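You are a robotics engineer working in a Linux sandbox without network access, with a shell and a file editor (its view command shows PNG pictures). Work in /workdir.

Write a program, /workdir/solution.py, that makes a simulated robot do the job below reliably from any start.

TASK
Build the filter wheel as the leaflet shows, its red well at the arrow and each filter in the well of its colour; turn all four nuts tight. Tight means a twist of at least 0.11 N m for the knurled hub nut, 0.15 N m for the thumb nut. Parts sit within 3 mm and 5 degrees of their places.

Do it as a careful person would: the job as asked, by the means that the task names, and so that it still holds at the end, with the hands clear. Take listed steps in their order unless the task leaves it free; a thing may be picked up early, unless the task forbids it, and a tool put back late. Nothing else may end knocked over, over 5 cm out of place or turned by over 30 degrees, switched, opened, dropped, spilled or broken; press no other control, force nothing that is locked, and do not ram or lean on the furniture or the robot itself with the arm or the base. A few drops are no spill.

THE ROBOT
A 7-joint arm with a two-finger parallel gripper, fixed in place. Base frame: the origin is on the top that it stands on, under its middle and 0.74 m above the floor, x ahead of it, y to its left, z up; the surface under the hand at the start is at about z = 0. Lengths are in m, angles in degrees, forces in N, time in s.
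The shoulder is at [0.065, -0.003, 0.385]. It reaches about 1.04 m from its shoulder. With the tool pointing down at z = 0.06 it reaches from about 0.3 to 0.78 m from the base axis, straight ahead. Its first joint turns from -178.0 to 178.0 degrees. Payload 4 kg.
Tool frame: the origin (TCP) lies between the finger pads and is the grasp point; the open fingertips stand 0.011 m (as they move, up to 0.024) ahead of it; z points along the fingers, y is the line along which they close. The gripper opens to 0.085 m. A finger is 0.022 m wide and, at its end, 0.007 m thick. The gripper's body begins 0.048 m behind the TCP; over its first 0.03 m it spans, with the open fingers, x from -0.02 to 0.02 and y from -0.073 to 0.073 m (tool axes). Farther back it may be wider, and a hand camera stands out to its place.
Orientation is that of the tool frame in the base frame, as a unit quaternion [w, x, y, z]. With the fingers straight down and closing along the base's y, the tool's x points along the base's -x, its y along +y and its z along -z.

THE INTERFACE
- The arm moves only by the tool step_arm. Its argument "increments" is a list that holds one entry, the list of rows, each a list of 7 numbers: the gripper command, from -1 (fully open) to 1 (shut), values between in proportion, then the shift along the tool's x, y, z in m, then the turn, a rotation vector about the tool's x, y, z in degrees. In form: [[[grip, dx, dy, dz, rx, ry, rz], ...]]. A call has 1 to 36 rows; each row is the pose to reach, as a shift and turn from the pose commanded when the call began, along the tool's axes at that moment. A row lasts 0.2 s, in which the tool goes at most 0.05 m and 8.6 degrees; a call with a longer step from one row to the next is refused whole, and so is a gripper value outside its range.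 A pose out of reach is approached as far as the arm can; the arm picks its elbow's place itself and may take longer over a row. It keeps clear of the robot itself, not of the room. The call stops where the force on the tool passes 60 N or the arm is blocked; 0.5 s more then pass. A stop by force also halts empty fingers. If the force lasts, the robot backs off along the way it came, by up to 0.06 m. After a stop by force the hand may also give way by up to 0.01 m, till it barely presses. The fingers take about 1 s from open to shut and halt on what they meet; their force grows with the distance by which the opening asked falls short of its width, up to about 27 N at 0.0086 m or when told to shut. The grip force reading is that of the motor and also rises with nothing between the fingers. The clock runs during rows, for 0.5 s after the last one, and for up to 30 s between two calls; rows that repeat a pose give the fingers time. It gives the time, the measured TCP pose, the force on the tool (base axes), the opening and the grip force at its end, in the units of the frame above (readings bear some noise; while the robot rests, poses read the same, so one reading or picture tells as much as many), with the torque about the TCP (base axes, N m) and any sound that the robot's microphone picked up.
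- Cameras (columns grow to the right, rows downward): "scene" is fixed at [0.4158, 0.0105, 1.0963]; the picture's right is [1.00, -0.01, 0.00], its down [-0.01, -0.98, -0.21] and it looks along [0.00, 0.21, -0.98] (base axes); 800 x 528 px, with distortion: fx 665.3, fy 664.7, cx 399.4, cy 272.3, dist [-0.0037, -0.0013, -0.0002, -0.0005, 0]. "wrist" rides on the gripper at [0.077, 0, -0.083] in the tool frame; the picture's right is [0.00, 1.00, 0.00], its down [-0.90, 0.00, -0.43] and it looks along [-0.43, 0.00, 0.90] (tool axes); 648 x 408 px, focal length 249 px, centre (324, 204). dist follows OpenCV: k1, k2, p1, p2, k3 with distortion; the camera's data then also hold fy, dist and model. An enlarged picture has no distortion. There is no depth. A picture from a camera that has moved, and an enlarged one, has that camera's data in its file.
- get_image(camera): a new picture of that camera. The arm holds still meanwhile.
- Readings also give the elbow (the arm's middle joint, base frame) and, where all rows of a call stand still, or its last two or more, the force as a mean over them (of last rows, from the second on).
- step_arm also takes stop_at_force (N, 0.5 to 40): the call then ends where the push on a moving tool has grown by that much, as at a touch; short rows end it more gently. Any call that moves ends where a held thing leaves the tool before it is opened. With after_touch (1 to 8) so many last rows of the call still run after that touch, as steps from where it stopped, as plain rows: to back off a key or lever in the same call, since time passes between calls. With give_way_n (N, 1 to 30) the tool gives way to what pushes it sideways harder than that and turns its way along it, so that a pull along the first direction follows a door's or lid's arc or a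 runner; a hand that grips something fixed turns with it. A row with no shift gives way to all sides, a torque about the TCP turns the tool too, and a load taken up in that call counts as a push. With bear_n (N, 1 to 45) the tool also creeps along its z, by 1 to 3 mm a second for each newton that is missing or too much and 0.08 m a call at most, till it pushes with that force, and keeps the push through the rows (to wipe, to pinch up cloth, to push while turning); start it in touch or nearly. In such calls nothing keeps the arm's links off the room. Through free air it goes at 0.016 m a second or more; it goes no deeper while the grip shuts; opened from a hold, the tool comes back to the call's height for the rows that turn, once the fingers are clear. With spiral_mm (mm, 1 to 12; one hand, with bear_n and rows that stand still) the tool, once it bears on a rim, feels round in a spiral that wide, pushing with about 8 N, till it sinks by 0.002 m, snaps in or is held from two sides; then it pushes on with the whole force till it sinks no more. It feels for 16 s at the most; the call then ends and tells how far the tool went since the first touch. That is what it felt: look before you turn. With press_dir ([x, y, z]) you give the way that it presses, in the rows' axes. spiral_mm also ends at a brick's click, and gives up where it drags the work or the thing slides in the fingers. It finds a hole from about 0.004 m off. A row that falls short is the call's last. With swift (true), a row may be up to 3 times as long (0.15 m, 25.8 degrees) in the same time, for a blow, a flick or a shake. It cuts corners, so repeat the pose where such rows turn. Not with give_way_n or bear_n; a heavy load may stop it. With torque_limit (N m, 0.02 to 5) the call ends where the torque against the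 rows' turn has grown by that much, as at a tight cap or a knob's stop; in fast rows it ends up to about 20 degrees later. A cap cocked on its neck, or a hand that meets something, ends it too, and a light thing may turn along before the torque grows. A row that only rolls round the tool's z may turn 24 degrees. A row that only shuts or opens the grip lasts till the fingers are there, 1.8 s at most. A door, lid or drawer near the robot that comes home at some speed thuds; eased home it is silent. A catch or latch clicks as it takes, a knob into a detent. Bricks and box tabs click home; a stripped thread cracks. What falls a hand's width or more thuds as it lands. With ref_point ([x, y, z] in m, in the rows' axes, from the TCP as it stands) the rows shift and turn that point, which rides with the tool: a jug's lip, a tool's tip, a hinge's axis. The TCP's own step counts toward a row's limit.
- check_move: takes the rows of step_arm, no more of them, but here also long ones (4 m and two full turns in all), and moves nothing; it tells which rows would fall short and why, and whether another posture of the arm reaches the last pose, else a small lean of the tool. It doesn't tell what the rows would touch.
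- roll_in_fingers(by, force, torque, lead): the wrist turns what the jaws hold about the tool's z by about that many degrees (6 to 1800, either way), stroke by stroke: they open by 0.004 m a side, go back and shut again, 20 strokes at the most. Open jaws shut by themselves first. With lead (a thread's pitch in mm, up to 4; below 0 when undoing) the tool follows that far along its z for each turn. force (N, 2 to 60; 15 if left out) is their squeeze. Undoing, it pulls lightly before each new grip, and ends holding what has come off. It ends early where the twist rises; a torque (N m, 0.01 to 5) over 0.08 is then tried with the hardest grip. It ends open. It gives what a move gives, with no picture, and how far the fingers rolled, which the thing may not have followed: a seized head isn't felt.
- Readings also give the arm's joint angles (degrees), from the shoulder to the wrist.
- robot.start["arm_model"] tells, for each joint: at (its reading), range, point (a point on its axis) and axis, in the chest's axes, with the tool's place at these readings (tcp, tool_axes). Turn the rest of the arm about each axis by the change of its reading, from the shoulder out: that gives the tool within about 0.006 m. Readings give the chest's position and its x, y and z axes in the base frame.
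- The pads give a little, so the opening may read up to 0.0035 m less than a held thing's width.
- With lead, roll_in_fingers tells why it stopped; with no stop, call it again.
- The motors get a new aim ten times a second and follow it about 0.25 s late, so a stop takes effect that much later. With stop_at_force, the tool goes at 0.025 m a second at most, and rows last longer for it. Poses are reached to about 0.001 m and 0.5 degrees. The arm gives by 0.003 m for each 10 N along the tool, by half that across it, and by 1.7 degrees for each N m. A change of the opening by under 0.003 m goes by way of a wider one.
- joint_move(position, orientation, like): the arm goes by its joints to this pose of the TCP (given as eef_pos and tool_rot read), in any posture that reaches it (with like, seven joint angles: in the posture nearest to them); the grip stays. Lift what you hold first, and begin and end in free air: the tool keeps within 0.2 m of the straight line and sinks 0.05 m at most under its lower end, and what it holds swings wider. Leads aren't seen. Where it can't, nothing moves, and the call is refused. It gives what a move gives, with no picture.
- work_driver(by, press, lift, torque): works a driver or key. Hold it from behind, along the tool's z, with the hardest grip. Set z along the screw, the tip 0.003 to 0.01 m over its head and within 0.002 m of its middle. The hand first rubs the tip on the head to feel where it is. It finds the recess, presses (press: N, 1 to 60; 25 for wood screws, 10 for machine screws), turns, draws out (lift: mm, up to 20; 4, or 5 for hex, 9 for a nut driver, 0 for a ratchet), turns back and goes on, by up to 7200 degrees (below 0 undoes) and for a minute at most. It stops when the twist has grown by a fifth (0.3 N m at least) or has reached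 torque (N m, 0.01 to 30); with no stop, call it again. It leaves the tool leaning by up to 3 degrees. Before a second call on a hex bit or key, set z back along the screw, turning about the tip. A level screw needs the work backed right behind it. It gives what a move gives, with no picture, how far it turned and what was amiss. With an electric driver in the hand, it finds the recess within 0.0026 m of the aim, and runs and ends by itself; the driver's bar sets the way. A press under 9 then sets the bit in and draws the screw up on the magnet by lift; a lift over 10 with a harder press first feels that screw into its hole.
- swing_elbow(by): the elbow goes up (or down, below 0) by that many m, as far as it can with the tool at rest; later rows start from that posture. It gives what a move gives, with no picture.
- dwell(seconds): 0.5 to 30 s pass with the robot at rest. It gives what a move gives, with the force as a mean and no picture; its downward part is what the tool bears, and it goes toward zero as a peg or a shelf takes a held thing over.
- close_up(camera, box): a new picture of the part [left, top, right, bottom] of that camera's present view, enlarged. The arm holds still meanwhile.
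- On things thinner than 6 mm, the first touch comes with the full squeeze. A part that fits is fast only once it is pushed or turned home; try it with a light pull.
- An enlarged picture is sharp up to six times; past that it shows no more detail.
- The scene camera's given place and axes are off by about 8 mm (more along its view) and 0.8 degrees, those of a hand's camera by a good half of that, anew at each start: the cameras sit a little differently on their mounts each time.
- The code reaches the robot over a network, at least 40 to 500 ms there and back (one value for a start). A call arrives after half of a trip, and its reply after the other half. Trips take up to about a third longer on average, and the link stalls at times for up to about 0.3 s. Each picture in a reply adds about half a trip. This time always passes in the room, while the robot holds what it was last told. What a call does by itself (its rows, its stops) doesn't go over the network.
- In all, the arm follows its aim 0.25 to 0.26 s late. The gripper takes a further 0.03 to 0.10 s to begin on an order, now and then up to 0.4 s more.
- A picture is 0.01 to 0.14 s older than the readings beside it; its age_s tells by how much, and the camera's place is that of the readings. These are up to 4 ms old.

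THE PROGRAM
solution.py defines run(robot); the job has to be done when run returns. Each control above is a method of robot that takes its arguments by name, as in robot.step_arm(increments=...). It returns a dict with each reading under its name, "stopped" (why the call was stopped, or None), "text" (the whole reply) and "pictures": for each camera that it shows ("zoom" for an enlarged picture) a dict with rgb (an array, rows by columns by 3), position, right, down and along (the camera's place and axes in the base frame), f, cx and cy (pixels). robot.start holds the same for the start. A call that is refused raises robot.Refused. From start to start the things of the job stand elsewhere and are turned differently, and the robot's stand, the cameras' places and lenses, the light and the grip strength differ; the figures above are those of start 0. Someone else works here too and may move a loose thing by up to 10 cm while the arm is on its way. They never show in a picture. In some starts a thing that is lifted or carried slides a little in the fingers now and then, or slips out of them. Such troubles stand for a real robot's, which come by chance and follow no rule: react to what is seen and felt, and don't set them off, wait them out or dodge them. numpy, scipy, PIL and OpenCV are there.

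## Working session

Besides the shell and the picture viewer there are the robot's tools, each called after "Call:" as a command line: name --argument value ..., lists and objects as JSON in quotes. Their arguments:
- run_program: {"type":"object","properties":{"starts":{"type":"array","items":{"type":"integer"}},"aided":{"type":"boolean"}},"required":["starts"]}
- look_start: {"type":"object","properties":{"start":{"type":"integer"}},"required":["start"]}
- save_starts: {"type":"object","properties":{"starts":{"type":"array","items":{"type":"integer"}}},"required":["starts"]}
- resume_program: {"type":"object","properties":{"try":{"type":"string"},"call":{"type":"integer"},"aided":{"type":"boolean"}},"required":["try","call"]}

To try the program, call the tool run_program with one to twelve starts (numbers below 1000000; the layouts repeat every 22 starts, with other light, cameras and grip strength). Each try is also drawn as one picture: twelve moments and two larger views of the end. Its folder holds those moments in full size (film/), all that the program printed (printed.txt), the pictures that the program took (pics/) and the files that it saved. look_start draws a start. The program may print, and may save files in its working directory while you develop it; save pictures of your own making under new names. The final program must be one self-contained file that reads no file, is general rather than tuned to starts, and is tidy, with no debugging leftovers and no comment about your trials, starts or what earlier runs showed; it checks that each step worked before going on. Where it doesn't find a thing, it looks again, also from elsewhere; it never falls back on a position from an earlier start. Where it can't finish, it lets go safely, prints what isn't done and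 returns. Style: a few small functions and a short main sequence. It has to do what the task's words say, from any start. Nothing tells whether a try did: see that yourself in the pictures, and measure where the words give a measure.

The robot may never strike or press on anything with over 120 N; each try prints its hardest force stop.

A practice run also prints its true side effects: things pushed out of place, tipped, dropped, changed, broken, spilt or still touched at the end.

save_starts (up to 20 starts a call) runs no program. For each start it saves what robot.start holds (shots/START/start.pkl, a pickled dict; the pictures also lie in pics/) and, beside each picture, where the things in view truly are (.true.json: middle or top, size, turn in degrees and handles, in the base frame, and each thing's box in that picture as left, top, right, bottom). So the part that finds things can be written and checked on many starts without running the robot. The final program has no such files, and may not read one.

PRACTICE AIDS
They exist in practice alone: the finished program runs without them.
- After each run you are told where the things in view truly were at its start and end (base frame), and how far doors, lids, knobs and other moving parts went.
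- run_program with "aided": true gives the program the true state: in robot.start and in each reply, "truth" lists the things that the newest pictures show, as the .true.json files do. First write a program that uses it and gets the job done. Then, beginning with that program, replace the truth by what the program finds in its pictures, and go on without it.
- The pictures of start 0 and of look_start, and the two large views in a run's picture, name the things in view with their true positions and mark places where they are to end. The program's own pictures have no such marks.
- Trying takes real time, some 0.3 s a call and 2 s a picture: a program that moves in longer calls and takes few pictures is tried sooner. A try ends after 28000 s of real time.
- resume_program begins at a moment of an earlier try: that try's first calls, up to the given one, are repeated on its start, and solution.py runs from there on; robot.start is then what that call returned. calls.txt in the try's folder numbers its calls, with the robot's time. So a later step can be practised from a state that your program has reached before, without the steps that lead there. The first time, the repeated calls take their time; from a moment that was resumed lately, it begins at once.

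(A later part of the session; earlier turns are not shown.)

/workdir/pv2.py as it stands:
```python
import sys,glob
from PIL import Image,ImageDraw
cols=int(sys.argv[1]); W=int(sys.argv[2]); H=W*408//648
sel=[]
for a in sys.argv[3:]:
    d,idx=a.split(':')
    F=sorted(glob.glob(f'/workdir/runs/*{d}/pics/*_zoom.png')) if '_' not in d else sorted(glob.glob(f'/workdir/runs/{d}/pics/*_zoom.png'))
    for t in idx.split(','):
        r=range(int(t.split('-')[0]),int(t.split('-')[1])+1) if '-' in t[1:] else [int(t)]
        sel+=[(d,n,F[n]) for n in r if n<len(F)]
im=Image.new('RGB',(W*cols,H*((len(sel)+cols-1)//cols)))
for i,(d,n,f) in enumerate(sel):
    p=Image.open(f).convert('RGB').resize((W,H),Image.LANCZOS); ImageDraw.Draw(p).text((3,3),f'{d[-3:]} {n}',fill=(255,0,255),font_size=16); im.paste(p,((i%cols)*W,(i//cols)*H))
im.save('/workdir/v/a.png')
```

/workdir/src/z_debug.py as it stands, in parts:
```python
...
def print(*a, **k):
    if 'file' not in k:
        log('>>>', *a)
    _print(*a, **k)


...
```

Call:
run_program --starts '[243,244,245,246,247,248,249,250]' --aided true

```text
start 243: the program ran to its end; ended at 2185 s after 667 calls; force stops 0; side effects: none; picture: runs/029_start243/film.png
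truly, at the start (base frame, m): wheel base middle [0.493, -0.075, 0.035], turned -46.0 degrees; bronze bush middle [0.511, 0.136, 0.006], turned 0.0 degrees; filter wheel middle [0.337, 0.085, 0.009], turned -5.0 degrees; filter cell middle [0.534, -0.467, 0.008], turned -128.0 degrees; filter cell middle [0.28, -0.151, 0.008], turned -100.0 degrees; filter cell middle [0.606, 0.023, 0.008], turned -89.0 degrees; filter cell middle [0.357, -0.237, 0.008], turned 10.0 degrees; filter cell middle [0.69, -0.419, 0.008], turned -178.0 degrees; filter cell middle [0.583, -0.256, 0.008], turned 48.0 degrees; clamp disc middle [0.335, 0.341, 0.007], turned -48.0 degrees; spacer sleeve middle [0.546, 0.079, 0.019], turned -124.0 degrees; spacer sleeve middle [0.364, -0.167, 0.019], turned -133.0 degrees; spacer sleeve middle [0.307, 0.22, 0.019], turned -69.0 degrees; wheel cover middle [0.725, -0.163, 0.009], turned -38.0 degrees; knurled hub nut middle [0.426, 0.18, 0.006], turned 160.0 degrees; thumb nut middle [0.883, -0.322, 0.007], turned 67.0 degrees
truly, at the end (base frame, m): wheel base middle [0.49, -0.074, 0.035], turned -47.0 degrees; filter wheel middle [0.49, -0.075, 0.037], turned -46.0 degrees; filter cell middle [0.458, -0.106, 0.039], turned -39.0 degrees; filter cell middle [0.5, -0.118, 0.039], turned -143.0 degrees; filter cell middle [0.532, -0.088, 0.039], turned -107.0 degrees; filter cell middle [0.522, -0.045, 0.039], turned 92.0 degrees; filter cell middle [0.479, -0.032, 0.039], turned 141.0 degrees; filter cell middle [0.448, -0.063, 0.039], turned 62.0 degrees; clamp disc middle [0.489, -0.075, 0.053], turned -110.0 degrees; spacer sleeve middle [0.398, -0.059, 0.034], turned 147.0 degrees; spacer sleeve middle [0.546, -0.022, 0.034], turned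 -113.0 degrees; spacer sleeve middle [0.501, -0.167, 0.034], turned 165.0 degrees; wheel cover middle [0.497, -0.068, 0.062], turned -47.0 degrees; knurled hub nut middle [0.489, -0.075, 0.066], turned 162.0 degrees; thumb nut middle [0.501, -0.167, 0.064], turned -32.0 degrees; thumb nut middle [0.546, -0.022, 0.064], turned -132.0 degrees
purple cell: a move ended short (None) 311.8 [ 0.69  -0.417  0.051] 0.0379
hub nut: TEST DROP 510.5 [ 0.493 -0.079  0.1  ] 0.0447
hub nut: TEST DROP 644.0 [ 0.487 -0.07   0.098] 0.0456
thumb nut: TEST DROP 1829.8 [ 0.505 -0.164  0.098] 0.0449
The filter wheel is built.

start 244: the program ran to its end; ended at 1941 s after 605 calls; force stops 0; side effects: none; picture: runs/029_start244/film.png
truly, at the start (base frame, m): wheel base middle [0.449, 0.003, 0.035], turned -46.0 degrees; bronze bush middle [0.14, 0.016, 0.006], turned 17.0 degrees; filter wheel middle [0.256, 0.174, 0.009], turned -122.0 degrees; filter cell middle [0.478, -0.203, 0.008], turned 19.0 degrees; filter cell middle [0.357, 0.115, 0.008], turned -117.0 degrees; filter cell middle [0.462, -0.336, 0.008], turned -18.0 degrees; filter cell middle [0.542, -0.237, 0.008], turned -141.0 degrees; filter cell middle [0.538, -0.357, 0.008], turned 156.0 degrees; filter cell middle [0.421, -0.181, 0.008], turned 168.0 degrees; clamp disc middle [0.095, 0.263, 0.007], turned -165.0 degrees; spacer sleeve middle [0.283, -0.141, 0.019], turned 161.0 degrees; spacer sleeve middle [0.533, 0.149, 0.019], turned 33.0 degrees; spacer sleeve middle [0.372, 0.31, 0.019], turned -95.0 degrees; wheel cover middle [0.663, -0.091, 0.009], turned -48.0 degrees; knurled hub nut middle [0.51, -0.146, 0.006], turned 23.0 degrees; thumb nut middle [0.657, -0.283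, 0.007], turned 173.0 degrees
truly, at the end (base frame, m): wheel base middle [0.448, 0.004, 0.035], turned -45.0 degrees; filter wheel middle [0.447, 0.003, 0.037], turned -45.0 degrees; filter cell middle [0.417, -0.028, 0.039], turned 108.0 degrees; filter cell middle [0.459, -0.04, 0.039], turned 138.0 degrees; filter cell middle [0.489, -0.009, 0.039], turned 8.0 degrees; filter cell middle [0.478, 0.034, 0.039], turned -13.0 degrees; filter cell middle [0.436, 0.045, 0.039], turned 117.0 degrees; filter cell middle [0.405, 0.014, 0.039], turned 179.0 degrees; clamp disc middle [0.447, 0.003, 0.053], turned 163.0 degrees; spacer sleeve middle [0.503, 0.058, 0.034], turned -121.0 degrees; spacer sleeve middle [0.356, 0.017, 0.034], turned 13.0 degrees; spacer sleeve middle [0.462, -0.089, 0.034], turned 120.0 degrees; wheel cover middle [0.455, 0.011, 0.062], turned -45.0 degrees; knurled hub nut middle [0.447, 0.003, 0.066], turned -156.0 degrees; thumb nut middle [0.462, -0.089, 0.064], turned 118.0 degrees; thumb nut middle [0.502, 0.058, 0.064], turned 129.0 degrees
blue cell: a move ended short (stopped in row 8: the held thing left the tool; the commanded pose is now the measured one) 358.5 [ 0.494 -0.068  0.131] 0.0
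hub nut: TEST DROP 499.9 [0.455 0.002 0.098] 0.0448
hub nut: TEST DROP 632.6 [0.452 0.009 0.099] 0.0453
thumb nut: TEST DROP 1687.3 [ 0.466 -0.094  0.097] 0.0455
The filter wheel is built.

start 245: the program ran to its end; ended at 2191 s after 689 calls; force stops 0; side effects: none; picture: runs/029_start245/film.png
truly, at the start (base frame, m): wheel base middle [0.425, 0.283, 0.035], turned 91.0 degrees; bronze bush middle [0.274, 0.405, 0.006], turned -8.0 degrees; filter wheel middle [0.198, 0.264, 0.009], turned -3.0 degrees; filter cell middle [0.603, 0.457, 0.008], turned 5.0 degrees; filter cell middle [0.713, 0.109, 0.008], turned -16.0 degrees; filter cell middle [0.472, 0.103, 0.008], turned -92.0 degrees; filter cell middle [0.858, 0.236, 0.008], turned -57.0 degrees; filter cell middle [0.584, 0.386, 0.008], turned -156.0 degrees; filter cell middle [0.531, 0.029, 0.008], turned -98.0 degrees; clamp disc middle [0.006, 0.408, 0.007], turned 87.0 degrees; spacer sleeve middle [0.37, 0.142, 0.019], turned -104.0 degrees; spacer sleeve middle [0.087, 0.326, 0.019], turned 123.0 degrees; spacer sleeve middle [0.516, 0.407, 0.019], turned 143.0 degrees; wheel cover middle [0.859, 0.385, 0.009], turned 163.0 degrees; knurled hub nut middle [0.536, 0.09, 0.006], turned -123.0 degrees; thumb nut middle [0.704, -0.008, 0.007], turned -83.0 degrees
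truly, at the end (base frame, m): wheel base middle [0.425, 0.283, 0.035], turned 91.0 degrees; filter wheel middle [0.427, 0.283, 0.037], turned 91.0 degrees; filter cell middle [0.471, 0.284, 0.039], turned -33.0 degrees; filter cell middle [0.448, 0.321, 0.039], turned 36.0 degrees; filter cell middle [0.404, 0.321, 0.039], turned 16.0 degrees; filter cell middle [0.383, 0.282, 0.039], turned -71.0 degrees; filter cell middle [0.406, 0.245, 0.039], turned -130.0 degrees; filter cell middle [0.45, 0.246, 0.039], turned 20.0 degrees; clamp disc middle [0.427, 0.283, 0.053], turned 27.0 degrees; spacer sleeve middle [0.483, 0.209, 0.034], turned -180.0 degrees; spacer sleeve middle [0.349, 0.281, 0.034], turned 38.0 degrees; spacer sleeve middle [0.48, 0.359, 0.034], turned 122.0 degrees; wheel cover middle [0.416, 0.283, 0.062], turned 91.0 degrees; knurled hub nut middle [0.427, 0.283, 0.066], turned 112.0 degrees; thumb nut middle [0.48, 0.359, 0.064], turned -42.0 degrees; thumb nut middle [0.483, 0.209, 0.064], turned 176.0 degrees
bush: it is no longer where it was seen 65.8 [0.276 0.404 0.047] 0.0315
wheel: a move ended short (stopped in row 1: the held thing left the tool; the commanded pose is now the measured one) 133.7 [0.198 0.264 0.096] 0.0002
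hub nut: TEST DROP 520.2 [0.422 0.279 0.101] 0.0447
hub nut: TEST DROP 657.0 [0.427 0.276 0.099] 0.0443
cover: a move ended short (None) 1166.0 [0.859 0.393 0.1  ] 0.0425
thumb nut: a move ended short (stopped in row 1: the held thing left the tool; the commanded pose is now the measured one) 1269.0 [0.594 0.21  0.09 ] 0.0
thumb nut: TEST DROP 1553.0 [0.491 0.212 0.099] 0.045
thumb nut: TEST DROP 1840.2 [0.486 0.363 0.101] 0.0457
The filter wheel is built.

start 246: the program ran to its end; ended at 2958 s after 971 calls; force stops 0; side effects: none; picture: runs/029_start246/film.png
truly, at the start (base frame, m): wheel base middle [0.45, 0.292, 0.035], turned 0.0 degrees; bronze bush middle [0.438, 0.109, 0.006], turned 155.0 degrees; filter wheel middle [0.234, 0.352, 0.009], turned 3.0 degrees; filter cell middle [0.422, 0.451, 0.008], turned 11.0 degrees; filter cell middle [0.56, 0.131, 0.008], turned 98.0 degrees; filter cell middle [0.713, 0.205, 0.008], turned 175.0 degrees; filter cell middle [0.767, 0.077, 0.008], turned 123.0 degrees; filter cell middle [0.848, 0.441, 0.008], turned 61.0 degrees; filter cell middle [0.607, 0.248, 0.008], turned -31.0 degrees; clamp disc middle [0.095, 0.297, 0.007], turned 160.0 degrees; spacer sleeve middle [0.478, 0.444, 0.019], turned -115.0 degrees; spacer sleeve middle [0.234, 0.452, 0.019], turned -94.0 degrees; spacer sleeve middle [0.357, 0.107, 0.019], turned 22.0 degrees; wheel cover middle [0.668, 0.39, 0.009], turned -8.0 degrees; knurled hub nut middle [0.365, 0.151, 0.006], turned 58.0 degrees; thumb nut middle [0.882, 0.282, 0.007], turned 168.0 degrees
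truly, at the end (base frame, m): wheel base middle [0.461, 0.292, 0.035], turned 4.0 degrees; filter wheel middle [0.461, 0.291, 0.037], turned 3.0 degrees; filter cell middle [0.464, 0.247, 0.039], turned 62.0 degrees; filter cell middle [0.501, 0.271, 0.039], turned 56.0 degrees; filter cell middle [0.499, 0.315, 0.039], turned -177.0 degrees; filter cell middle [0.459, 0.334, 0.039], turned -151.0 degrees; filter cell middle [0.423, 0.31, 0.039], turned -3.0 degrees; filter cell middle [0.425, 0.266, 0.039], turned -25.0 degrees; clamp disc middle [0.461, 0.29, 0.053], turned 107.0 degrees; spacer sleeve middle [0.54, 0.241, 0.034], turned 122.0 degrees; spacer sleeve middle [0.39, 0.231, 0.034], turned -117.0 degrees; spacer sleeve middle [0.456, 0.368, 0.034], turned 35.0 degrees; wheel cover middle [0.46, 0.301, 0.062], turned 4.0 degrees; knurled hub nut middle [0.462, 0.291, 0.066], turned 19.0 degrees; thumb nut middle [0.54, 0.241, 0.064], turned -165.0 degrees; thumb nut middle [0.391, 0.23, 0.064], turned 163.0 degrees
disc: a move ended short (stopped in row 8: the held thing left the tool; the commanded pose is now the measured one) 396.4 [0.257 0.341 0.12 ] 0.0
hub nut: TEST DROP 485.5 [0.448 0.282 0.099] 0.0452
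hub nut: TEST DROP 693.0 [0.446 0.284 0.097] 0.0459
hub nut: the fingers missed it 790.1 [0.449 0.244 0.071] 0.0
hub nut: the fingers missed it 851.2 [0.448 0.243 0.072] 0.0
thumb nut: a move ended short (stopped in row 2: the held thing left the tool; the commanded pose is now the measured one) 1434.3 [0.623 0.216 0.091] 0.0004
thumb nut: TEST DROP 1754.8 [0.368 0.239 0.098] 0.0451
thumb nut: the arm finds no way to get there 2070.6 [0.502 0.296 0.151] 0.0853
thumb nut: a move ended short (None) 2326.2 [0.413 0.246 0.135] 0.0228
thumb nut: a move ended short (stopped in row 1: the held thing left the tool; the commanded pose is now the measured one) 2332.7 [0.416 0.249 0.14 ] 0.0001
thumb nut: TEST DROP 2468.1 [0.519 0.226 0.096] 0.045
The filter wheel is built.

start 247: the program ran to its end; ended at 2664 s after 962 calls; force stops 0; side effects: none; picture: runs/029_start247/film.png
truly, at the start (base frame, m): wheel base middle [0.31, 0.29, 0.035], turned 5.0 degrees; bronze bush middle [-0.065, 0.424, 0.006], turned 92.0 degrees; filter wheel middle [0.077, 0.303, 0.009], turned 59.0 degrees; filter cell middle [0.329, 0.465, 0.008], turned -163.0 degrees; filter cell middle [0.662, 0.36, 0.008], turned 144.0 degrees; filter cell middle [0.474, 0.25, 0.008], turned 57.0 degrees; filter cell middle [0.493, 0.066, 0.008], turned -104.0 degrees; filter cell middle [0.158, 0.173, 0.008], turned -173.0 degrees; filter cell middle [0.54, 0.137, 0.008], turned -151.0 degrees; clamp disc middle [-0.076, 0.329, 0.007], turned 4.0 degrees; spacer sleeve middle [0.288, 0.058, 0.019], turned 136.0 degrees; spacer sleeve middle [0.392, 0.46, 0.019], turned 135.0 degrees; spacer sleeve middle [0.103, 0.436, 0.019], turned 28.0 degrees; wheel cover middle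 [0.525, 0.411, 0.009], turned 0.0 degrees; knurled hub nut middle [0.006, 0.434, 0.006], turned -48.0 degrees; thumb nut middle [0.37, 0.079, 0.007], turned 129.0 degrees
truly, at the end (base frame, m): wheel base middle [0.312, 0.305, 0.035], turned 3.0 degrees; filter wheel middle [0.312, 0.304, 0.037], turned 4.0 degrees; filter cell middle [0.315, 0.26, 0.039], turned -120.0 degrees; filter cell middle [0.352, 0.285, 0.039], turned 86.0 degrees; filter cell middle [0.349, 0.328, 0.039], turned 60.0 degrees; filter cell middle [0.31, 0.348, 0.039], turned -12.0 degrees; filter cell middle [0.273, 0.323, 0.039], turned 143.0 degrees; filter cell middle [0.276, 0.28, 0.039], turned -136.0 degrees; clamp disc middle [0.312, 0.304, 0.053], turned -61.0 degrees; spacer sleeve middle [0.241, 0.244, 0.034], turned 40.0 degrees; spacer sleeve middle [0.39, 0.253, 0.035], turned -100.0 degrees; wheel cover middle [0.312, 0.315, 0.062], turned 3.0 degrees; knurled hub nut middle [0.312, 0.304, 0.066], turned -65.0 degrees; thumb nut middle [0.307, 0.382, 0.064], turned 132.0 degrees; thumb nut middle [0.241, 0.245, 0.064], turned -6.0 degrees; leaflet middle [0.275, 0.607, 0.133], turned 0.0 degrees
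red cell: a move ended short (stopped in row 2: the held thing left the tool; the commanded pose is now the measured one) 223.5 [0.33  0.461 0.093] 0.0
white cell: a move ended short (stopped in row 9: the held thing left the tool; the commanded pose is now the measured one) 289.0 [0.34  0.281 0.143] 0.0
purple cell: it slid in the fingers 391.4 [0.269 0.303 0.12 ] 0.027
purple cell: stopped in row 1: the held thing left the tool; the commanded pose is now the measured one 398.8 [0.157 0.317 0.049] 0.0
hub nut: TEST DROP 558.4 [0.309 0.281 0.097] 0.0452
hub nut: TEST DROP 738.4 [0.304 0.287 0.098] 0.0451
thumb nut: a move ended short (stopped in row 9: the held thing left the tool; the commanded pose is now the measured one) 1301.0 [0.324 0.291 0.145] 0.0
thumb nut: it slid in the fingers 1336.2 [0.304 0.366 0.115] 0.0209
thumb nut: TEST DROP 1616.1 [0.234 0.235 0.097] 0.0448
thumb nut: it slid in the fingers 1680.5 [0.24  0.227 0.118] 0.0224
thumb nut: a move ended short (stopped in row 3: the held thing left the tool; the commanded pose is now the measured one) 2078.6 [0.274 0.386 0.129] 0.0
thumb nut: a move ended short (stopped in row 3: the held thing left the tool; the commanded pose is now the measured one) 2456.7 [0.329 0.397 0.141] 0.0
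Stopped at the thumb nut: it is nowhere to be found. Not done: thumb nut
The hand could not be parked: the base is not where it was.

start 248: the program ran to its end; ended at 2083 s after 663 calls; force stops 0; side effects: none; picture: runs/029_start248/film.png
truly, at the start (base frame, m): wheel base middle [0.378, 0.247, 0.035], turned 0.0 degrees; bronze bush middle [0.2, 0.486, 0.006], turned -76.0 degrees; filter wheel middle [0.143, 0.319, 0.009], turned 19.0 degrees; filter cell middle [0.79, 0.359, 0.008], turned -170.0 degrees; filter cell middle [0.783, 0.291, 0.008], turned -55.0 degrees; filter cell middle [0.876, 0.315, 0.008], turned -113.0 degrees; filter cell middle [0.367, 0.072, 0.008], turned -85.0 degrees; filter cell middle [0.696, 0.276, 0.008], turned 118.0 degrees; filter cell middle [0.323, 0.434, 0.008], turned 176.0 degrees; clamp disc middle [-0.037, 0.269, 0.007], turned 170.0 degrees; spacer sleeve middle [0.146, 0.444, 0.019], turned 151.0 degrees; spacer sleeve middle [-0.013, 0.43, 0.019], turned 106.0 degrees; spacer sleeve middle [0.372, 0.373, 0.019], turned 170.0 degrees; wheel cover middle [0.619, 0.397, 0.009], turned 177.0 degrees; knurled hub nut middle [0.281, 0.031, 0.006], turned 21.0 degrees; thumb nut middle [0.753, 0.178, 0.007], turned -88.0 degrees
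truly, at the end (base frame, m): wheel base middle [0.379, 0.247, 0.035], turned 0.0 degrees; filter wheel middle [0.379, 0.245, 0.037], turned 1.0 degrees; filter cell middle [0.38, 0.202, 0.039], turned -104.0 degrees; filter cell middle [0.417, 0.224, 0.039], turned -107.0 degrees; filter cell middle [0.416, 0.268, 0.039], turned -104.0 degrees; filter cell middle [0.378, 0.289, 0.039], turned -7.0 degrees; filter cell middle [0.34, 0.266, 0.039], turned 67.0 degrees; filter cell middle [0.341, 0.222, 0.039], turned 117.0 degrees; clamp disc middle [0.378, 0.245, 0.053], turned 104.0 degrees; spacer sleeve middle [0.453, 0.191, 0.034], turned 33.0 degrees; spacer sleeve middle [0.304, 0.19, 0.034], turned 43.0 degrees; spacer sleeve middle [0.379, 0.324, 0.034], turned 156.0 degrees; wheel cover middle [0.378, 0.257, 0.062], turned 0.0 degrees; knurled hub nut middle [0.379, 0.246, 0.066], turned -178.0 degrees; thumb nut middle [0.379, 0.324, 0.064], turned -82.0 degrees; thumb nut middle [0.454, 0.191, 0.064], turned 37.0 degrees
disc: a move ended short (stopped in row 15: the held thing left the tool; the commanded pose is now the measured one) 422.7 [0.377 0.247 0.152] 0.0002
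hub nut: TEST DROP 607.0 [0.375 0.254 0.099] 0.0453
hub nut: TEST DROP 812.8 [0.385 0.25  0.099] 0.0448
thumb nut: a move ended short (stopped in row 1: the held thing left the tool; the commanded pose is now the measured one) 1584.7 [0.538 0.12  0.09 ] 0.0
The filter wheel is built.

start 249: the program ran to its end; ended at 58 s after 26 calls; force stops 0; side effects: none; picture: runs/029_start249/film.png
truly, at the start (base frame, m): wheel base middle [0.446, 0.274, 0.035], turned 88.0 degrees; bronze bush middle [0.382, 0.11, 0.006], turned 130.0 degrees; filter wheel middle [0.195, 0.254, 0.009], turned 146.0 degrees; filter cell middle [0.688, 0.214, 0.008], turned 146.0 degrees; filter cell middle [0.504, 0.097, 0.008], turned -162.0 degrees; filter cell middle [0.589, 0.226, 0.008], turned 153.0 degrees; filter cell middle [0.669, 0.163, 0.008], turned -90.0 degrees; filter cell middle [0.749, 0.201, 0.008], turned 123.0 degrees; filter cell middle [0.746, 0.026, 0.008], turned -43.0 degrees; clamp disc middle [0.222, 0.076, 0.007], turned 99.0 degrees; spacer sleeve middle [0.166, 0.385, 0.019], turned 13.0 degrees; spacer sleeve middle [0.456, 0.428, 0.019], turned -165.0 degrees; spacer sleeve middle [0.288, 0.405, 0.019], turned 168.0 degrees; wheel cover middle [0.823, 0.36, 0.009], turned -15.0 degrees; knurled hub nut middle [0.038, 0.346, 0.006], turned 56.0 degrees; thumb nut middle [0.592, 0.313, 0.007], turned 62.0 degrees
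truly, at the end (base frame, m): wheel base middle [0.446, 0.274, 0.035], turned 88.0 degrees; bronze bush middle [0.382, 0.11, 0.006], turned 130.0 degrees; filter wheel middle [0.195, 0.254, 0.009], turned 146.0 degrees; filter cell middle [0.688, 0.214, 0.008], turned 146.0 degrees; filter cell middle [0.504, 0.097, 0.008], turned -162.0 degrees; filter cell middle [0.589, 0.226, 0.008], turned 153.0 degrees; filter cell middle [0.669, 0.163, 0.008], turned -90.0 degrees; filter cell middle [0.749, 0.201, 0.008], turned 123.0 degrees; filter cell middle [0.746, 0.026, 0.008], turned -43.0 degrees; clamp disc middle [0.222, 0.076, 0.007], turned 99.0 degrees; spacer sleeve middle [0.166, 0.385, 0.019], turned 13.0 degrees; spacer sleeve middle [0.456, 0.428, 0.019], turned -165.0 degrees; spacer sleeve middle [0.288, 0.405, 0.019], turned 168.0 degrees; wheel cover middle [0.823, 0.36, 0.009], turned -15.0 degrees; knurled hub nut middle [0.038, 0.346, 0.006], turned 56.0 degrees; thumb nut middle [0.592, 0.313, 0.007], turned 62.0 degrees
Stopped at the bush: a move ended short (None). Not done: bush, wheel, green cell, yellow cell, red cell, white cell, purple cell, blue cell, disc, hub nut, spacer, spacer, spacer, cover, thumb nut, thumb nut, thumb nut

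start 250: the program ran to its end; ended at 2245 s after 744 calls; force stops 0; side effects: none; picture: runs/029_start250/film.png
truly, at the start (base frame, m): wheel base middle [0.452, 0.229, 0.035], turned 2.0 degrees; bronze bush middle [0.653, 0.05, 0.006], turned -140.0 degrees; filter wheel middle [0.208, 0.32, 0.009], turned 7.0 degrees; filter cell middle [0.777, 0.138, 0.008], turned -75.0 degrees; filter cell middle [0.837, 0.124, 0.008], turned -145.0 degrees; filter cell middle [0.748, 0.247, 0.008], turned 172.0 degrees; filter cell middle [0.926, 0.295, 0.008], turned 151.0 degrees; filter cell middle [0.479, 0.391, 0.008], turned 168.0 degrees; filter cell middle [0.631, 0.161, 0.008], turned 32.0 degrees; clamp disc middle [0.082, 0.464, 0.007], turned 121.0 degrees; spacer sleeve middle [0.073, 0.38, 0.019], turned -112.0 degrees; spacer sleeve middle [0.293, 0.158, 0.019], turned 37.0 degrees; spacer sleeve middle [0.333, 0.377, 0.019], turned 129.0 degrees; wheel cover middle [0.675, 0.361, 0.009], turned 0.0 degrees; knurled hub nut middle [0.244, 0.186, 0.006], turned 129.0 degrees; thumb nut middle [0.703, 0.175, 0.007], turned -73.0 degrees
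truly, at the end (base frame, m): wheel base middle [0.452, 0.229, 0.035], turned 2.0 degrees; filter wheel middle [0.452, 0.228, 0.037], turned 2.0 degrees; filter cell middle [0.454, 0.183, 0.039], turned 12.0 degrees; filter cell middle [0.491, 0.207, 0.039], turned 178.0 degrees; filter cell middle [0.49, 0.251, 0.039], turned -157.0 degrees; filter cell middle [0.45, 0.272, 0.039], turned -137.0 degrees; filter cell middle [0.413, 0.248, 0.039], turned 95.0 degrees; filter cell middle [0.415, 0.204, 0.039], turned 47.0 degrees; clamp disc middle [0.452, 0.228, 0.053], turned 64.0 degrees; spacer sleeve middle [0.529, 0.176, 0.034], turned 125.0 degrees; spacer sleeve middle [0.449, 0.306, 0.034], turned 96.0 degrees; spacer sleeve middle [0.379, 0.17, 0.034], turned 113.0 degrees; wheel cover middle [0.451, 0.238, 0.062], turned 2.0 degrees; knurled hub nut middle [0.452, 0.228, 0.066], turned -96.0 degrees; thumb nut middle [0.379, 0.17, 0.064], turned -116.0 degrees; thumb nut middle [0.449, 0.306, 0.064], turned 54.0 degrees
wheel: it slid in the fingers 112.0 [0.452 0.227 0.123] 0.0261
red cell: it is no longer where it was seen 281.5 [0.775 0.137 0.046] 0.0383
hub nut: TEST DROP 553.9 [0.455 0.232 0.098] 0.0451
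hub nut: TEST DROP 685.4 [0.452 0.233 0.098] 0.045
thumb nut: TEST DROP 1290.1 [0.443 0.305 0.099] 0.0447
thumb nut: TEST DROP 1588.2 [0.378 0.164 0.098] 0.045
thumb nut: a move ended short (stopped in row 22: the held thing left the tool; the commanded pose is now the measured one) 1978.2 [0.503 0.078 0.076] 0.0001
The filter wheel is built.
```

```bash
cd /workdir; cat runs/029_start249/log.txt | cut -c1-200; tail -12 runs/029_start249/calls.txt; echo; grep -B5 "short (None)" runs/029_start24[356]/log.txt | cut -d/ -f2- | cut -c1-220; echo; grep -v "  rest\|  sight\|  wheel" runs/029_start247/log.txt | tail -75 | cut -c1-210
```

```text
[23/14] >>> Stopped at the bush: a move ended short (None). Not done: bush, wheel, green cell, yellow cell, red cell, white cell, purple cell, blue cell, disc, hub nut, spacer, spacer, spacer, cover, 
[25/15]   base [ 2.319 -0.736 -0.746] [45. 43.]
[25/15]   wheel 113.5782 0.0297 122.8282
15 35.6 s step_arm
16 35.7 s close_up
17 40.4 s step_arm
18 40.5 s close_up
19 43.6 s step_arm
20 43.6 s close_up
21 48.0 s step_arm
22 48.1 s close_up
23 51.8 s step_arm
24 53.6 s step_arm
25 53.6 s close_up
26 57.6 s step_arm

029_start243/log.txt-[155/56]   sight cell [0.223 2.836 0.    0.   ] 0.6292
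029_start243/log.txt-[155/56] DONE white cell 298.8 real 521 cpu 96
029_start243/log.txt-[159/58]   rest cell [ 0.691 -0.42   0.   ] [(0, 231, 1.11), (90, 96, 0.45)]
029_start243/log.txt-[159/58]   sight cell [0.239 0.047 0.    0.   ] 0.7641
029_start243/log.txt-[159/58] located cell purple [ 0.27  -1.528  0.   ] [ 690.221 -419.998    0.   ] 0.8752 lean 0 floor 0.0 TRUE filter cell [0.69, -0.419, 0.008] tilt 0 yaw -178.0
029_start243/log.txt:[161/58] >>> purple cell: a move ended short (None) 311.8 [ 0.69  -0.417  0.051] 0.0379
--
029_start245/log.txt-[467/151]   wheel 0.1691 0.6511 -0.0809
029_start245/log.txt-[471/153]   sight cover [ 0.588 -0.361 -0.069  0.523] 0.8034
029_start245/log.txt-[471/153] located cover black [ 2.888  6.061 -0.931] [862.394 395.309 162.931] 0.8039 lean 0.0 floor 0.0 TRUE wheel cover [0.859, 0.385, 0.009] tilt 0 yaw 163.0
029_start245/log.txt-[474/154]   sight cover [ 0.845  0.113  0.141 -0.164] 0.7793
029_start245/log.txt-[476/154] picked [ 0.886 26.127  0.033 10.1   40.   ] err [-0.078 -0.022  0.217] width 0.0425 to 40.0 0 off [-14.333   0.     30.977] room 9.2413
029_start245/log.txt:[477/154] >>> cover: a move ended short (None) 1166.0 [0.859 0.393 0.1  ] 0.0425
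--
029_start246/log.txt-[766/225] NOT THERE Thing(kind='thumb nut', pose=array([0.449, 0.368, 0.   ]), colour=None, score=np.float32(0.5266699), lean=180, floor=np.float64(0.0654))
029_start246/log.txt-[772/226]   ELBOW -0.1511 -0.0473 None [24.7, 34.4, -14.3, 109.1, 12.7, 38.1, 140.6]
029_start246/log.txt-[773/227]   rest thumb nut [0.373 0.237 0.066] [(0, 89, 0.72), (70, 49, 0.39), (40, 83, 0.67), (10, 87, 0.69), (80, 35, 0.37), (50, 65, 0.5), (20, 81, 0.67), (180, 104, 0.66), (55, 64, 0.47), (90, 42
029_start246/log.txt-[773/227] located thumb nut None [0. 1. 0.] [373.224 236.209   0.   ] 0.5132 lean 180 floor 0.0639 TRUE spacer sleeve [0.373, 0.236, 0.034] tilt 0 yaw -122.0
029_start246/log.txt-[779/227] picked [  0.401  36.581   0.091 -19.56  -36.   ] err [ 0.275 -0.141 -0.711] width 0.0228 to 54 90 off [-3.25  -0.    30.361] room 0.1829
029_start246/log.txt:[780/227] >>> thumb nut: a move ended short (None) 2326.2 [0.413 0.246 0.135] 0.0228

[751/232]   ELBOW 0.1745 0.0508 None [58.4, 37.2, 18.2, 110.0, -19.1, 35.6, -134.0]
[752/233] NOT THERE Thing(kind='thumb nut', pose=array([0.346, 0.275, 0.   ]), colour=None, score=np.float32(0.62563777), lean=180, floor=np.float64(0.0474))
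[758/234]   ELBOW -0.1626 -0.0491 None [43.0, 36.6, -14.4, 106.1, 13.5, 38.9, 82.0]
[759/235] NOT THERE Thing(kind='thumb nut', pose=array([0.295, 0.368, 0.   ]), colour=None, score=np.float32(0.6004299), lean=180, floor=np.float64(0.0654))
[759/235] SEARCH survey 
[770/244] SEARCH look_at [0.091 0.298 0.   ]
[774/245] SEARCH look_at [-0.086  0.262  0.   ]
[777/245]   ELBOW -0.1266 -0.1266 None [65.8, 22.1, -68.0, 117.6, 24.7, 56.3, -27.5]
[778/246] SEARCH look_at [-0.197  0.154  0.   ]
[781/246]   ELBOW -0.2825 -0.2825 None [94.7, 54.6, -95.4, 124.4, 57.4, 74.6, -67.1]
[782/247] SEARCH look_at [0.257 0.227 0.   ]
[785/247]   ELBOW -0.2988 -0.0054 None [48.0, 13.0, -0.8, 125.8, 0.3, 41.0, 0.0]
[786/248] SEARCH look_at [0.351 0.073 0.   ]
[789/249] SEARCH look_at [0.182 0.068 0.   ]
[792/250] SEARCH look_at [0.062 0.14  0.   ]
[795/251] SEARCH look_at [0.594 0.133 0.   ]
[798/252] SEARCH look_at [0.499 0.331 0.   ]
[801/253] SEARCH look_at [0.343 0.472 0.   ]
[804/254] SEARCH look_at [0.117 0.547 0.   ]
[807/255] SEARCH look_at [-0.073  0.534  0.   ]
[810/256] SEARCH look_at [-0.271  0.439  0.   ]
[813/257] SEARCH look_at [0.461 0.669 0.   ]
[816/257]   ELBOW -0.1096 -0.0501 None [40.4, 50.7, -15.5, 68.6, -5.0, 43.3, 43.5]
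[817/258] SEARCH look_at [0.621 0.542 0.   ]
[820/259] SEARCH look_at [0.772 0.318 0.   ]
[823/260] SEARCH search_aloft 
[825/261]   base [-0.55  -0.16  -0.091] [48.794 47.206]
[828/261]   ELBOW 0.1237 0.0274 None [61.1, 27.4, 14.1, 113.8, -9.8, 39.8, -141.1]
[832/263]   aloft [(array([0.346, 0.276, 0.045]), 0, 0.67), (array([0.295, 0.368, 0.066]), 0, 0.62), (array([0.244, 0.227, 0.076]), 90, 0.47)]
[838/264]   ELBOW -0.2035 -0.0654 None [27.9, 38.2, -19.9, 109.1, 20.8, 36.2, 133.1]
[839/265] NOT THERE Thing(kind='thumb nut', pose=array([0.346, 0.276, 0.   ]), colour=None, score=np.float32(0.67229545), lean=0, floor=np.float64(0.045399999999999996))
[845/267] located thumb nut None [ 0.  -0.7  0. ] [295.004 368.409   0.   ] 0.622 lean 180 floor 0.0639 TRUE spacer sleeve [0.295, 0.368, 0.034] tilt 0 yaw -149.0
[850/267] picked [  0.445  57.071   0.091 -19.604 -36.   ] err [-0.543 -0.48   0.22 ] width 0.0227 to 54 90 off [-1.892 -0.    30.541] room 0.1339
[851/267]   STOP stopped in row 3: the held thing left the tool; the commanded pose is now the measured one 0.0
[851/267] >>> thumb nut: a move ended short (stopped in row 3: the held thing left the tool; the commanded pose is now the measured one) 2456.7 [0.329 0.397 0.141] 0.0
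[858/270] NOT THERE Thing(kind='thumb nut', pose=array([ 0.313,  0.384, 37.524]), colour=None, score=1.2, lean=90, floor=0)
[858/270] SEARCH look_at [0.296 0.357 0.   ]
[861/271] SEARCH search_aloft 
[863/272]   base [ 7.056 -6.604 -5.321] [ 6.567 21.433]
[865/273]   base [-7.858 -3.724  9.295] [12.544  9.456]
[867/274]   base [ 7.358  1.526 -3.901] [ 2.976 51.024]
[867/274] SEARCH survey 
[881/284] NOT THERE Thing(kind='thumb nut', pose=array([0.313, 0.401, 0.   ]), colour='yellow', score=0.8422621488571167, lean=0.0, floor=0.0)
[881/284] SEARCH look_at [0.087 0.299 0.   ]
[884/285] SEARCH look_at [-0.09  0.26  0.  ]
[887/285]   ELBOW -0.1437 -0.1437 None [65.7, 24.5, -71.3, 117.4, 27.7, 57.7, -31.0]
[888/286] SEARCH look_at [-0.2   0.15  0.  ]
[891/286]   ELBOW -0.2826 -0.283 None [95.9, 55.0, -96.0, 124.2, 57.5, 75.6, -67.8]
[892/287] SEARCH look_at [0.253 0.23  0.   ]
[895/287]   ELBOW -0.2994 -0.025 None [39.8, 14.2, -10.9, 126.0, 3.8, 40.3, -3.4]
[896/288] SEARCH look_at [0.35  0.077 0.   ]
[902/290] NOT THERE Thing(kind='thumb nut', pose=array([  0.196,   0.28 , -58.5  ]), colour=None, score=np.float32(0.77503186), lean=55, floor=np.float64(0.0))
[902/290] SEARCH look_at [0.181 0.07  0.   ]
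[905/291] SEARCH look_at [0.06 0.14 0.  ]
[908/292] SEARCH look_at [0.591 0.142 0.   ]
[911/293] SEARCH look_at [0.494 0.338 0.   ]
[914/294] SEARCH look_at [0.336 0.476 0.   ]
[917/295] SEARCH look_at [0.109 0.548 0.   ]
[920/296] SEARCH look_at [-0.082  0.531  0.   ]
[923/297] SEARCH look_at [-0.278  0.434  0.   ]
[926/298] SEARCH look_at [0.451 0.675 0.   ]
[929/298]   ELBOW -0.1151 -0.0533 None [40.3, 51.0, -17.8, 68.6, -2.6, 43.1, 42.2]
[930/299] SEARCH look_at [0.612 0.551 0.   ]
[933/300] SEARCH look_at [0.767 0.329 0.   ]
[936/301] SEARCH search_aloft 
[938/302]   base [-7.316 -8.928 12.504] [7.929 9.071]
[940/303]   base [ 4.771 -1.773 -7.401] [10.439 12.561]
[942/304]   base [-6.525 -0.967  8.869] [11.905  9.095]
[942/304] SEARCH survey 
[956/314] NOT THERE Thing(kind='thumb nut', pose=array([0.313, 0.401, 0.   ]), colour='yellow', score=0.840447187423706, lean=0.0, floor=0.0)
[956/314] >>> Stopped at the thumb nut: it is nowhere to be found. Not done: thumb nut
[958/315]   base [ 8.708 -6.717 -3.872] [ 5.155 45.845]
[960/316]   base [-7.009 -3.908  8.608] [12.578  8.422]
[962/317]   base [ 5.181  0.194 -6.112] [ 8.405 27.595]
[962/317] >>> The hand could not be parked: the base is not where it was.
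```

```bash
cd /workdir && grep -v "  rest\|  sight\|  wheel\|ELBOW\|SEARCH look\|  more\|  roll" runs/029_start247/log.txt | sed -n '/TEST DROP 1616/,/^\[759/p' | cut -c1-200; grep "DROP" runs/029_*/log.txt | grep -v TEST | cut -d/ -f2- | cut -c10-170; python3 pv2.py 4 450 029_start247:229,231,233,235,267,269,272,284
```

```text
[630/198] >>> thumb nut: TEST DROP 1616.1 [0.234 0.235 0.097] 0.0448
[638/202] located thumb nut yellow [-3.032  1.065  0.   ] [461.244 299.109   0.   ] 0.8342 lean 0 floor 0.0 TRUE spacer sleeve [0.389, 0.239, 0.035] tilt 0 yaw -99.0
[643/203] picked [ 0.5   36.703  0.028  0.     0.   ] err [0.256 0.191 0.664] width 0.0226 to 0.0 0.0 off [-0.32   0.    28.865] room 22.0991
[647/205]   base [ 0.055 -0.258  0.022] [39. 41.]
[650/206]   over [-0.583 -0.387] 0.0442
[651/206]   touch True 10.4 [0.7, 0.4, -1.0]
[652/206]   spiral None
[653/206]   touch True 2.5987 [-0.1, -1.3, 1.0]
[654/206]   STOP stopped in row 3: it sank and bears again, or is held from two sides; the commanded pose is now the measured one 0.0224
[654/206]   spiral stopped in row 3: it sank and bears again, or is held from two sides; the commanded pose is now the measured one
[654/206]   touch False -4.4992 [0.0, -0.4, 0.4]
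[657/207]   base [0.186 0.476 0.078] [39. 42.]
[659/208] >>> thumb nut: it slid in the fingers 1680.5 [0.24  0.227 0.118] 0.0224
[665/210] set down [ 0.33  77.055  0.03   0.     0.   ] True [0.134 0.322 0.002] lift 0.001
[671/212] located thumb nut yellow [-1.022 -2.459 40.291] [135.214 324.493   0.   ] 0.7925 lean 0 floor 0.0 TRUE filter cell [0.271, 0.307, 0.039] tilt 0 yaw 143.0
[676/213] picked [ 0.333 76.95   0.028  0.     0.   ] err [ 0.386  0.407 -0.136] width 0.0225 to 0.0 0.0 off [-0.49  -0.    28.064] room 28.8016
[680/215]   base [ 0.688 -0.604  0.048] [41. 42.]
[683/216]   over [0.229 0.11 ] 0.1318
[684/216]   touch True 2.401 [0.0, -1.0, 0.0]
[685/216]   STOP stopped in row 3: it sank and bears again, or is held from two sides; the commanded pose is now the measured one 0.0212
[685/216]   spiral stopped in row 3: it sank and bears again, or is held from two sides; the commanded pose is now the measured one
[687/216]   touch True -0.8 [-0.4, 0.0, -0.3]
[695/216] DONE thumb nut 1940.2 real 4226 cpu 728
[698/217] SEARCH search_aloft 
[700/218]   base [-0.686  0.375  0.017] [40. 39.]
[707/220]   aloft [(array([0.35 , 0.271, 0.046]), 0, 0.65), (array([0.304, 0.366, 0.066]), 0, 0.64), (array([0.247, 0.227, 0.076]), 90, 0.45)]
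[713/222] NOT THERE Thing(kind='thumb nut', pose=array([0.35 , 0.271, 0.   ]), colour=None, score=np.float32(0.6489562), lean=0, floor=np.float64(0.0464))
[721/224] located thumb nut None [0. 0. 0.] [304.096 365.711   0.   ] 0.6385 lean 180 floor 0.0639 TRUE thumb nut [0.304, 0.366, 0.064] tilt 0 yaw 133.0
[725/224] picked [  0.44   57.451   0.091  88.828 -36.   ] err [ 0.385 -0.605  0.82 ] width 0.0218 to 54 90 off [-1.59   0.    31.065] room 0.2304
[726/224]   STOP stopped in row 3: the held thing left the tool; the commanded pose is now the measured one 0.0
[726/224] >>> thumb nut: a move ended short (stopped in row 3: the held thing left the tool; the commanded pose is now the measured one) 2078.6 [0.274 0.386 0.129] 0.0
[734/227] NOT THERE Thing(kind='thumb nut', pose=array([  0.291,   0.375, 146.554]), colour=None, score=1.2, lean=90, floor=0)
[737/228] SEARCH search_aloft 
[739/229]   base [-5.03   2.652  2.956] [48.024 47.976]
[745/231]   aloft [(array([0.346, 0.275, 0.047]), 180, 0.63), (array([0.295, 0.368, 0.065]), 180, 0.6)]
[752/233] NOT THERE Thing(kind='thumb nut', pose=array([0.346, 0.275, 0.   ]), colour=None, score=np.float32(0.62563777), lean=180, floor=np.float64(0.0474))
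[759/235] NOT THERE Thing(kind='thumb nut', pose=array([0.295, 0.368, 0.   ]), colour=None, score=np.float32(0.6004299), lean=180, floor=np.float64(0.0654))
243/log.txt:[273/92] DROP hub nut [([21.0, 5.0, 61.0], 29)]
243/log.txt:[321/105] DROP hub nut [([-26.0, 8.0, 61.0], 90)]
243/log.txt:[604/176] DROP thumb nut [([74.0, -46.0, 68.0], 56)]
244/log.txt:[286/97] DROP hub nut [([18.0, 14.0, 61.0], 30)]
244/log.txt:[337/110] DROP hub nut [([-3.0, 18.0, 62.0], 42)]
244/log.txt:[570/173] DROP thumb nut []
245/log.txt:[292/102] DROP hub nut [([-19.0, 20.0, 55.0], 0)]
245/log.txt:[339/115] DROP hub nut [([-28.0, 2.0, 61.0], 90)]
245/log.txt:[582/184] DROP thumb nut [([-59.0, -141.0, 7.0], 0)]
245/log.txt:[628/197] DROP thumb nut [([81.0, -65.0, 68.0], 51)]
246/log.txt:[292/100] DROP hub nut [([-0.0, -47.0, 52.0], 180)]
246/log.txt:[369/117] DROP hub nut [([-13.0, -12.0, 62.0], 44)]
246/log.txt:[681/199] DROP thumb nut [([-90.0, -63.0, 27.0], 70)]
246/log.txt:[840/242] DROP thumb nut [([72.0, -63.0, 64.0], 0)]
247/log.txt:[318/111] DROP hub nut [([-11.0, -24.0, 61.0], 90)]
247/log.txt:[383/126] DROP hub nut [([-20.0, -9.0, 61.0], 30)]
247/log.txt:[630/198] DROP thumb nut [([0.0, 78.0, 64.0], 0)]
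248/log.txt:[338/108] DROP hub nut [([-7.0, 27.0, 61.0], 90)]
248/log.txt:[415/125] DROP hub nut [([16.0, 15.0, 61.0], 30)]
250/log.txt:[341/111] DROP hub nut [([17.0, 14.0, 61.0], 30)]
250/log.txt:[391/124] DROP hub nut [([3.0, 28.0, 61.0], 90)]
250/log.txt:[584/176] DROP thumb nut [([-12.0, 78.0, 68.0], 51)]
250/log.txt:[632/189] DROP thumb nut [([-36.0, 57.0, 64.0], 0)]
```

View /workdir/v/a.png

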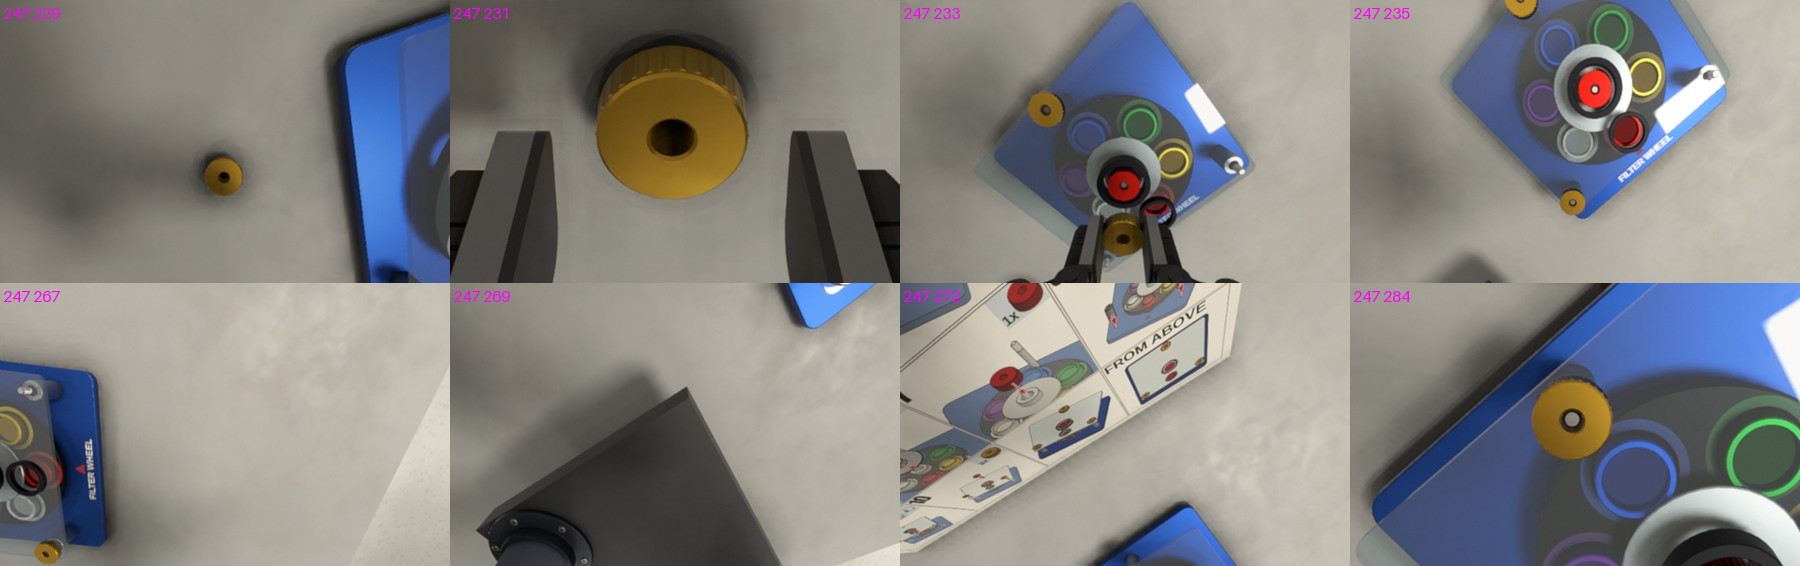

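```bash
cd /workdir && cat > solution.py <<'EOF'
def run(robot):
    print(robot.start['text'][:1200])
    for k in range(2):
        r = robot.step_arm(increments=[[[-1, 0, 0, 0, 0, 0, 0]] * 2])
        print(r['eef_pos'], r['tool_rot'], r['joint angles'], r['stopped'])
EOF
```

```text
(no output)
```

Call:
resume_program --try "029_start249" --call 23 --aided true

```text
start 249: the program ran to its end; ended at 53 s after 2 calls; force stops 0; side effects: none; picture: runs/030_start249/film.png
truly, at the start (base frame, m): wheel base middle [0.446, 0.274, 0.035], turned 88.0 degrees; bronze bush middle [0.382, 0.11, 0.006], turned 130.0 degrees; filter wheel middle [0.195, 0.254, 0.009], turned 146.0 degrees; filter cell middle [0.688, 0.214, 0.008], turned 146.0 degrees; filter cell middle [0.504, 0.097, 0.008], turned -162.0 degrees; filter cell middle [0.589, 0.226, 0.008], turned 153.0 degrees; filter cell middle [0.669, 0.163, 0.008], turned -90.0 degrees; filter cell middle [0.749, 0.201, 0.008], turned 123.0 degrees; filter cell middle [0.746, 0.026, 0.008], turned -43.0 degrees; clamp disc middle [0.222, 0.076, 0.007], turned 99.0 degrees; spacer sleeve middle [0.166, 0.385, 0.019], turned 13.0 degrees; spacer sleeve middle [0.456, 0.428, 0.019], turned -165.0 degrees; spacer sleeve middle [0.288, 0.405, 0.019], turned 168.0 degrees; wheel cover middle [0.823, 0.36, 0.009], turned -15.0 degrees; knurled hub nut middle [0.038, 0.346, 0.006], turned 56.0 degrees; thumb nut middle [0.592, 0.313, 0.007], turned 62.0 degrees
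truly, at the end (base frame, m): wheel base middle [0.446, 0.274, 0.035], turned 88.0 degrees; bronze bush middle [0.382, 0.11, 0.006], turned 130.0 degrees; filter wheel middle [0.195, 0.254, 0.009], turned 146.0 degrees; filter cell middle [0.688, 0.214, 0.008], turned 146.0 degrees; filter cell middle [0.504, 0.097, 0.008], turned -162.0 degrees; filter cell middle [0.589, 0.226, 0.008], turned 153.0 degrees; filter cell middle [0.669, 0.163, 0.008], turned -90.0 degrees; filter cell middle [0.749, 0.201, 0.008], turned 123.0 degrees; filter cell middle [0.746, 0.026, 0.008], turned -43.0 degrees; clamp disc middle [0.222, 0.076, 0.007], turned 99.0 degrees; spacer sleeve middle [0.166, 0.385, 0.019], turned 13.0 degrees; spacer sleeve middle [0.456, 0.428, 0.019], turned -165.0 degrees; spacer sleeve middle [0.288, 0.405, 0.019], turned 168.0 degrees; wheel cover middle [0.823, 0.36, 0.009], turned -15.0 degrees; knurled hub nut middle [0.038, 0.346, 0.006], turned 56.0 degrees; thumb nut middle [0.592, 0.313, 0.007], turned 62.0 degrees
t: 51.4
eef_pos: [0.5233, 0.2561, 0.1595]
tool_rot: [-0.003, 0.984, -0.022, -0.176]
contact_force: [0.9, -0.6, 0.8]
ft_torque: [-0.03, -0.02, 0.0]
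width: 0.0853
grip_force: 0.0
joint angles: [-1.5, 84.8, -90.2, 62.2, -112.9, -101.5, 114.2]
elbow: [0.4808, -0.0215, 0.4304]
joints allow a turn about the tool's z of: [320.0, -60.0]
chest position: [-0.0002, -0.0001, 0.3849]
chest axes: [[1.0, 0.0, 0.0], [0.0, 1.0, 0.0], [0.0, 0.0, 1.0]]
[0.5233, 0.2561, 0.1596] [-0.003, 0.984, -0.022, -0.175] [-1.5, 84.8, -90.2, 62.3, -112.9, -101.5, 114.2] None
[0.5233, 0.2561, 0.1596] [-0.003, 0.984, -0.022, -0.175] [-1.5, 84.8, -90.2, 62.3, -112.9, -101.5, 114.2] None
```

```bash
cd /workdir && grep -c POSTURE runs/025_*/log.txt runs/029_*/log.txt | cut -d/ -f2,3 | tr '\n' ' '; grep "POSTURE" runs/025_*/log.txt runs/029_*/log.txt | cut -d/ -f2,3 | cut -c1-150 | head -30; grep -h "\] calibration" runs/025_*/log.txt runs/029_*/log.txt | sed -E 's/.*\] \[/[/' | cut -c1-80; python3 pv2.py 3 500 029_start249:10-15
```

```text
025_start300/log.txt:0 025_start301/log.txt:3 025_start302/log.txt:0 025_start303/log.txt:0 025_start304/log.txt:0 025_start305/log.txt:0 025_start306/log.txt:0 025_start307/log.txt:0 025_start308/log.txt:0 025_start309/log.txt:0 025_start310/log.txt:0 025_start311/log.txt:0 029_start243/log.txt:0 029_start244/log.txt:0 029_start245/log.txt:0 029_start246/log.txt:3 029_start247/log.txt:0 029_start248/log.txt:0 029_start249/log.txt:0 029_start250/log.txt:0 025_start301/log.txt:[488
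025_start301/log.txt:[489
025_start301/log.txt:[490
029_start246/log.txt:[447
029_start246/log.txt:[448
029_start246/log.txt:[449
[ 0.448  0.305 -1.046] -0.0007 0.9533 6
[  0.42    0.005 -40.521] -0.001 0.8986 5
[0.465 0.295 1.258] -0.0006 0.9733 6
[   0.386    0.211 -101.182] -0.0005 0.9068 5
[  0.434  -0.011 -41.587] -0.003 0.9324 5
[0.388 0.315 0.187] 0.0002 0.9622 5
[0.45  0.29  0.166] -0.0013 0.94 6
[0.45  0.24  0.187] -0.0013 0.9753 5
[0.351 0.29  0.13 ] -0.0002 0.9838 5
[  0.492  -0.076 -46.171] -0.0006 0.9775 5
[  0.448   0.002 -45.377] -0.001 0.9718 5
[ 0.426  0.283 91.624] 0.0008 0.9419 5
[  0.492  -0.076 -46.108] -0.002 0.9243 5
[  0.448   0.002 -45.851] -0.0006 0.8608 5
[ 0.427  0.283 91.634] -0.0017 0.9746 5
[ 0.45  0.29 -0.02] -0.0007 0.9256 6
[0.31  0.288 4.821] -0.0008 0.9541 5
[0.378 0.245 0.118] -0.0001 0.9689 5
[0.452 0.227 2.244] -0.002 0.9676 5
```

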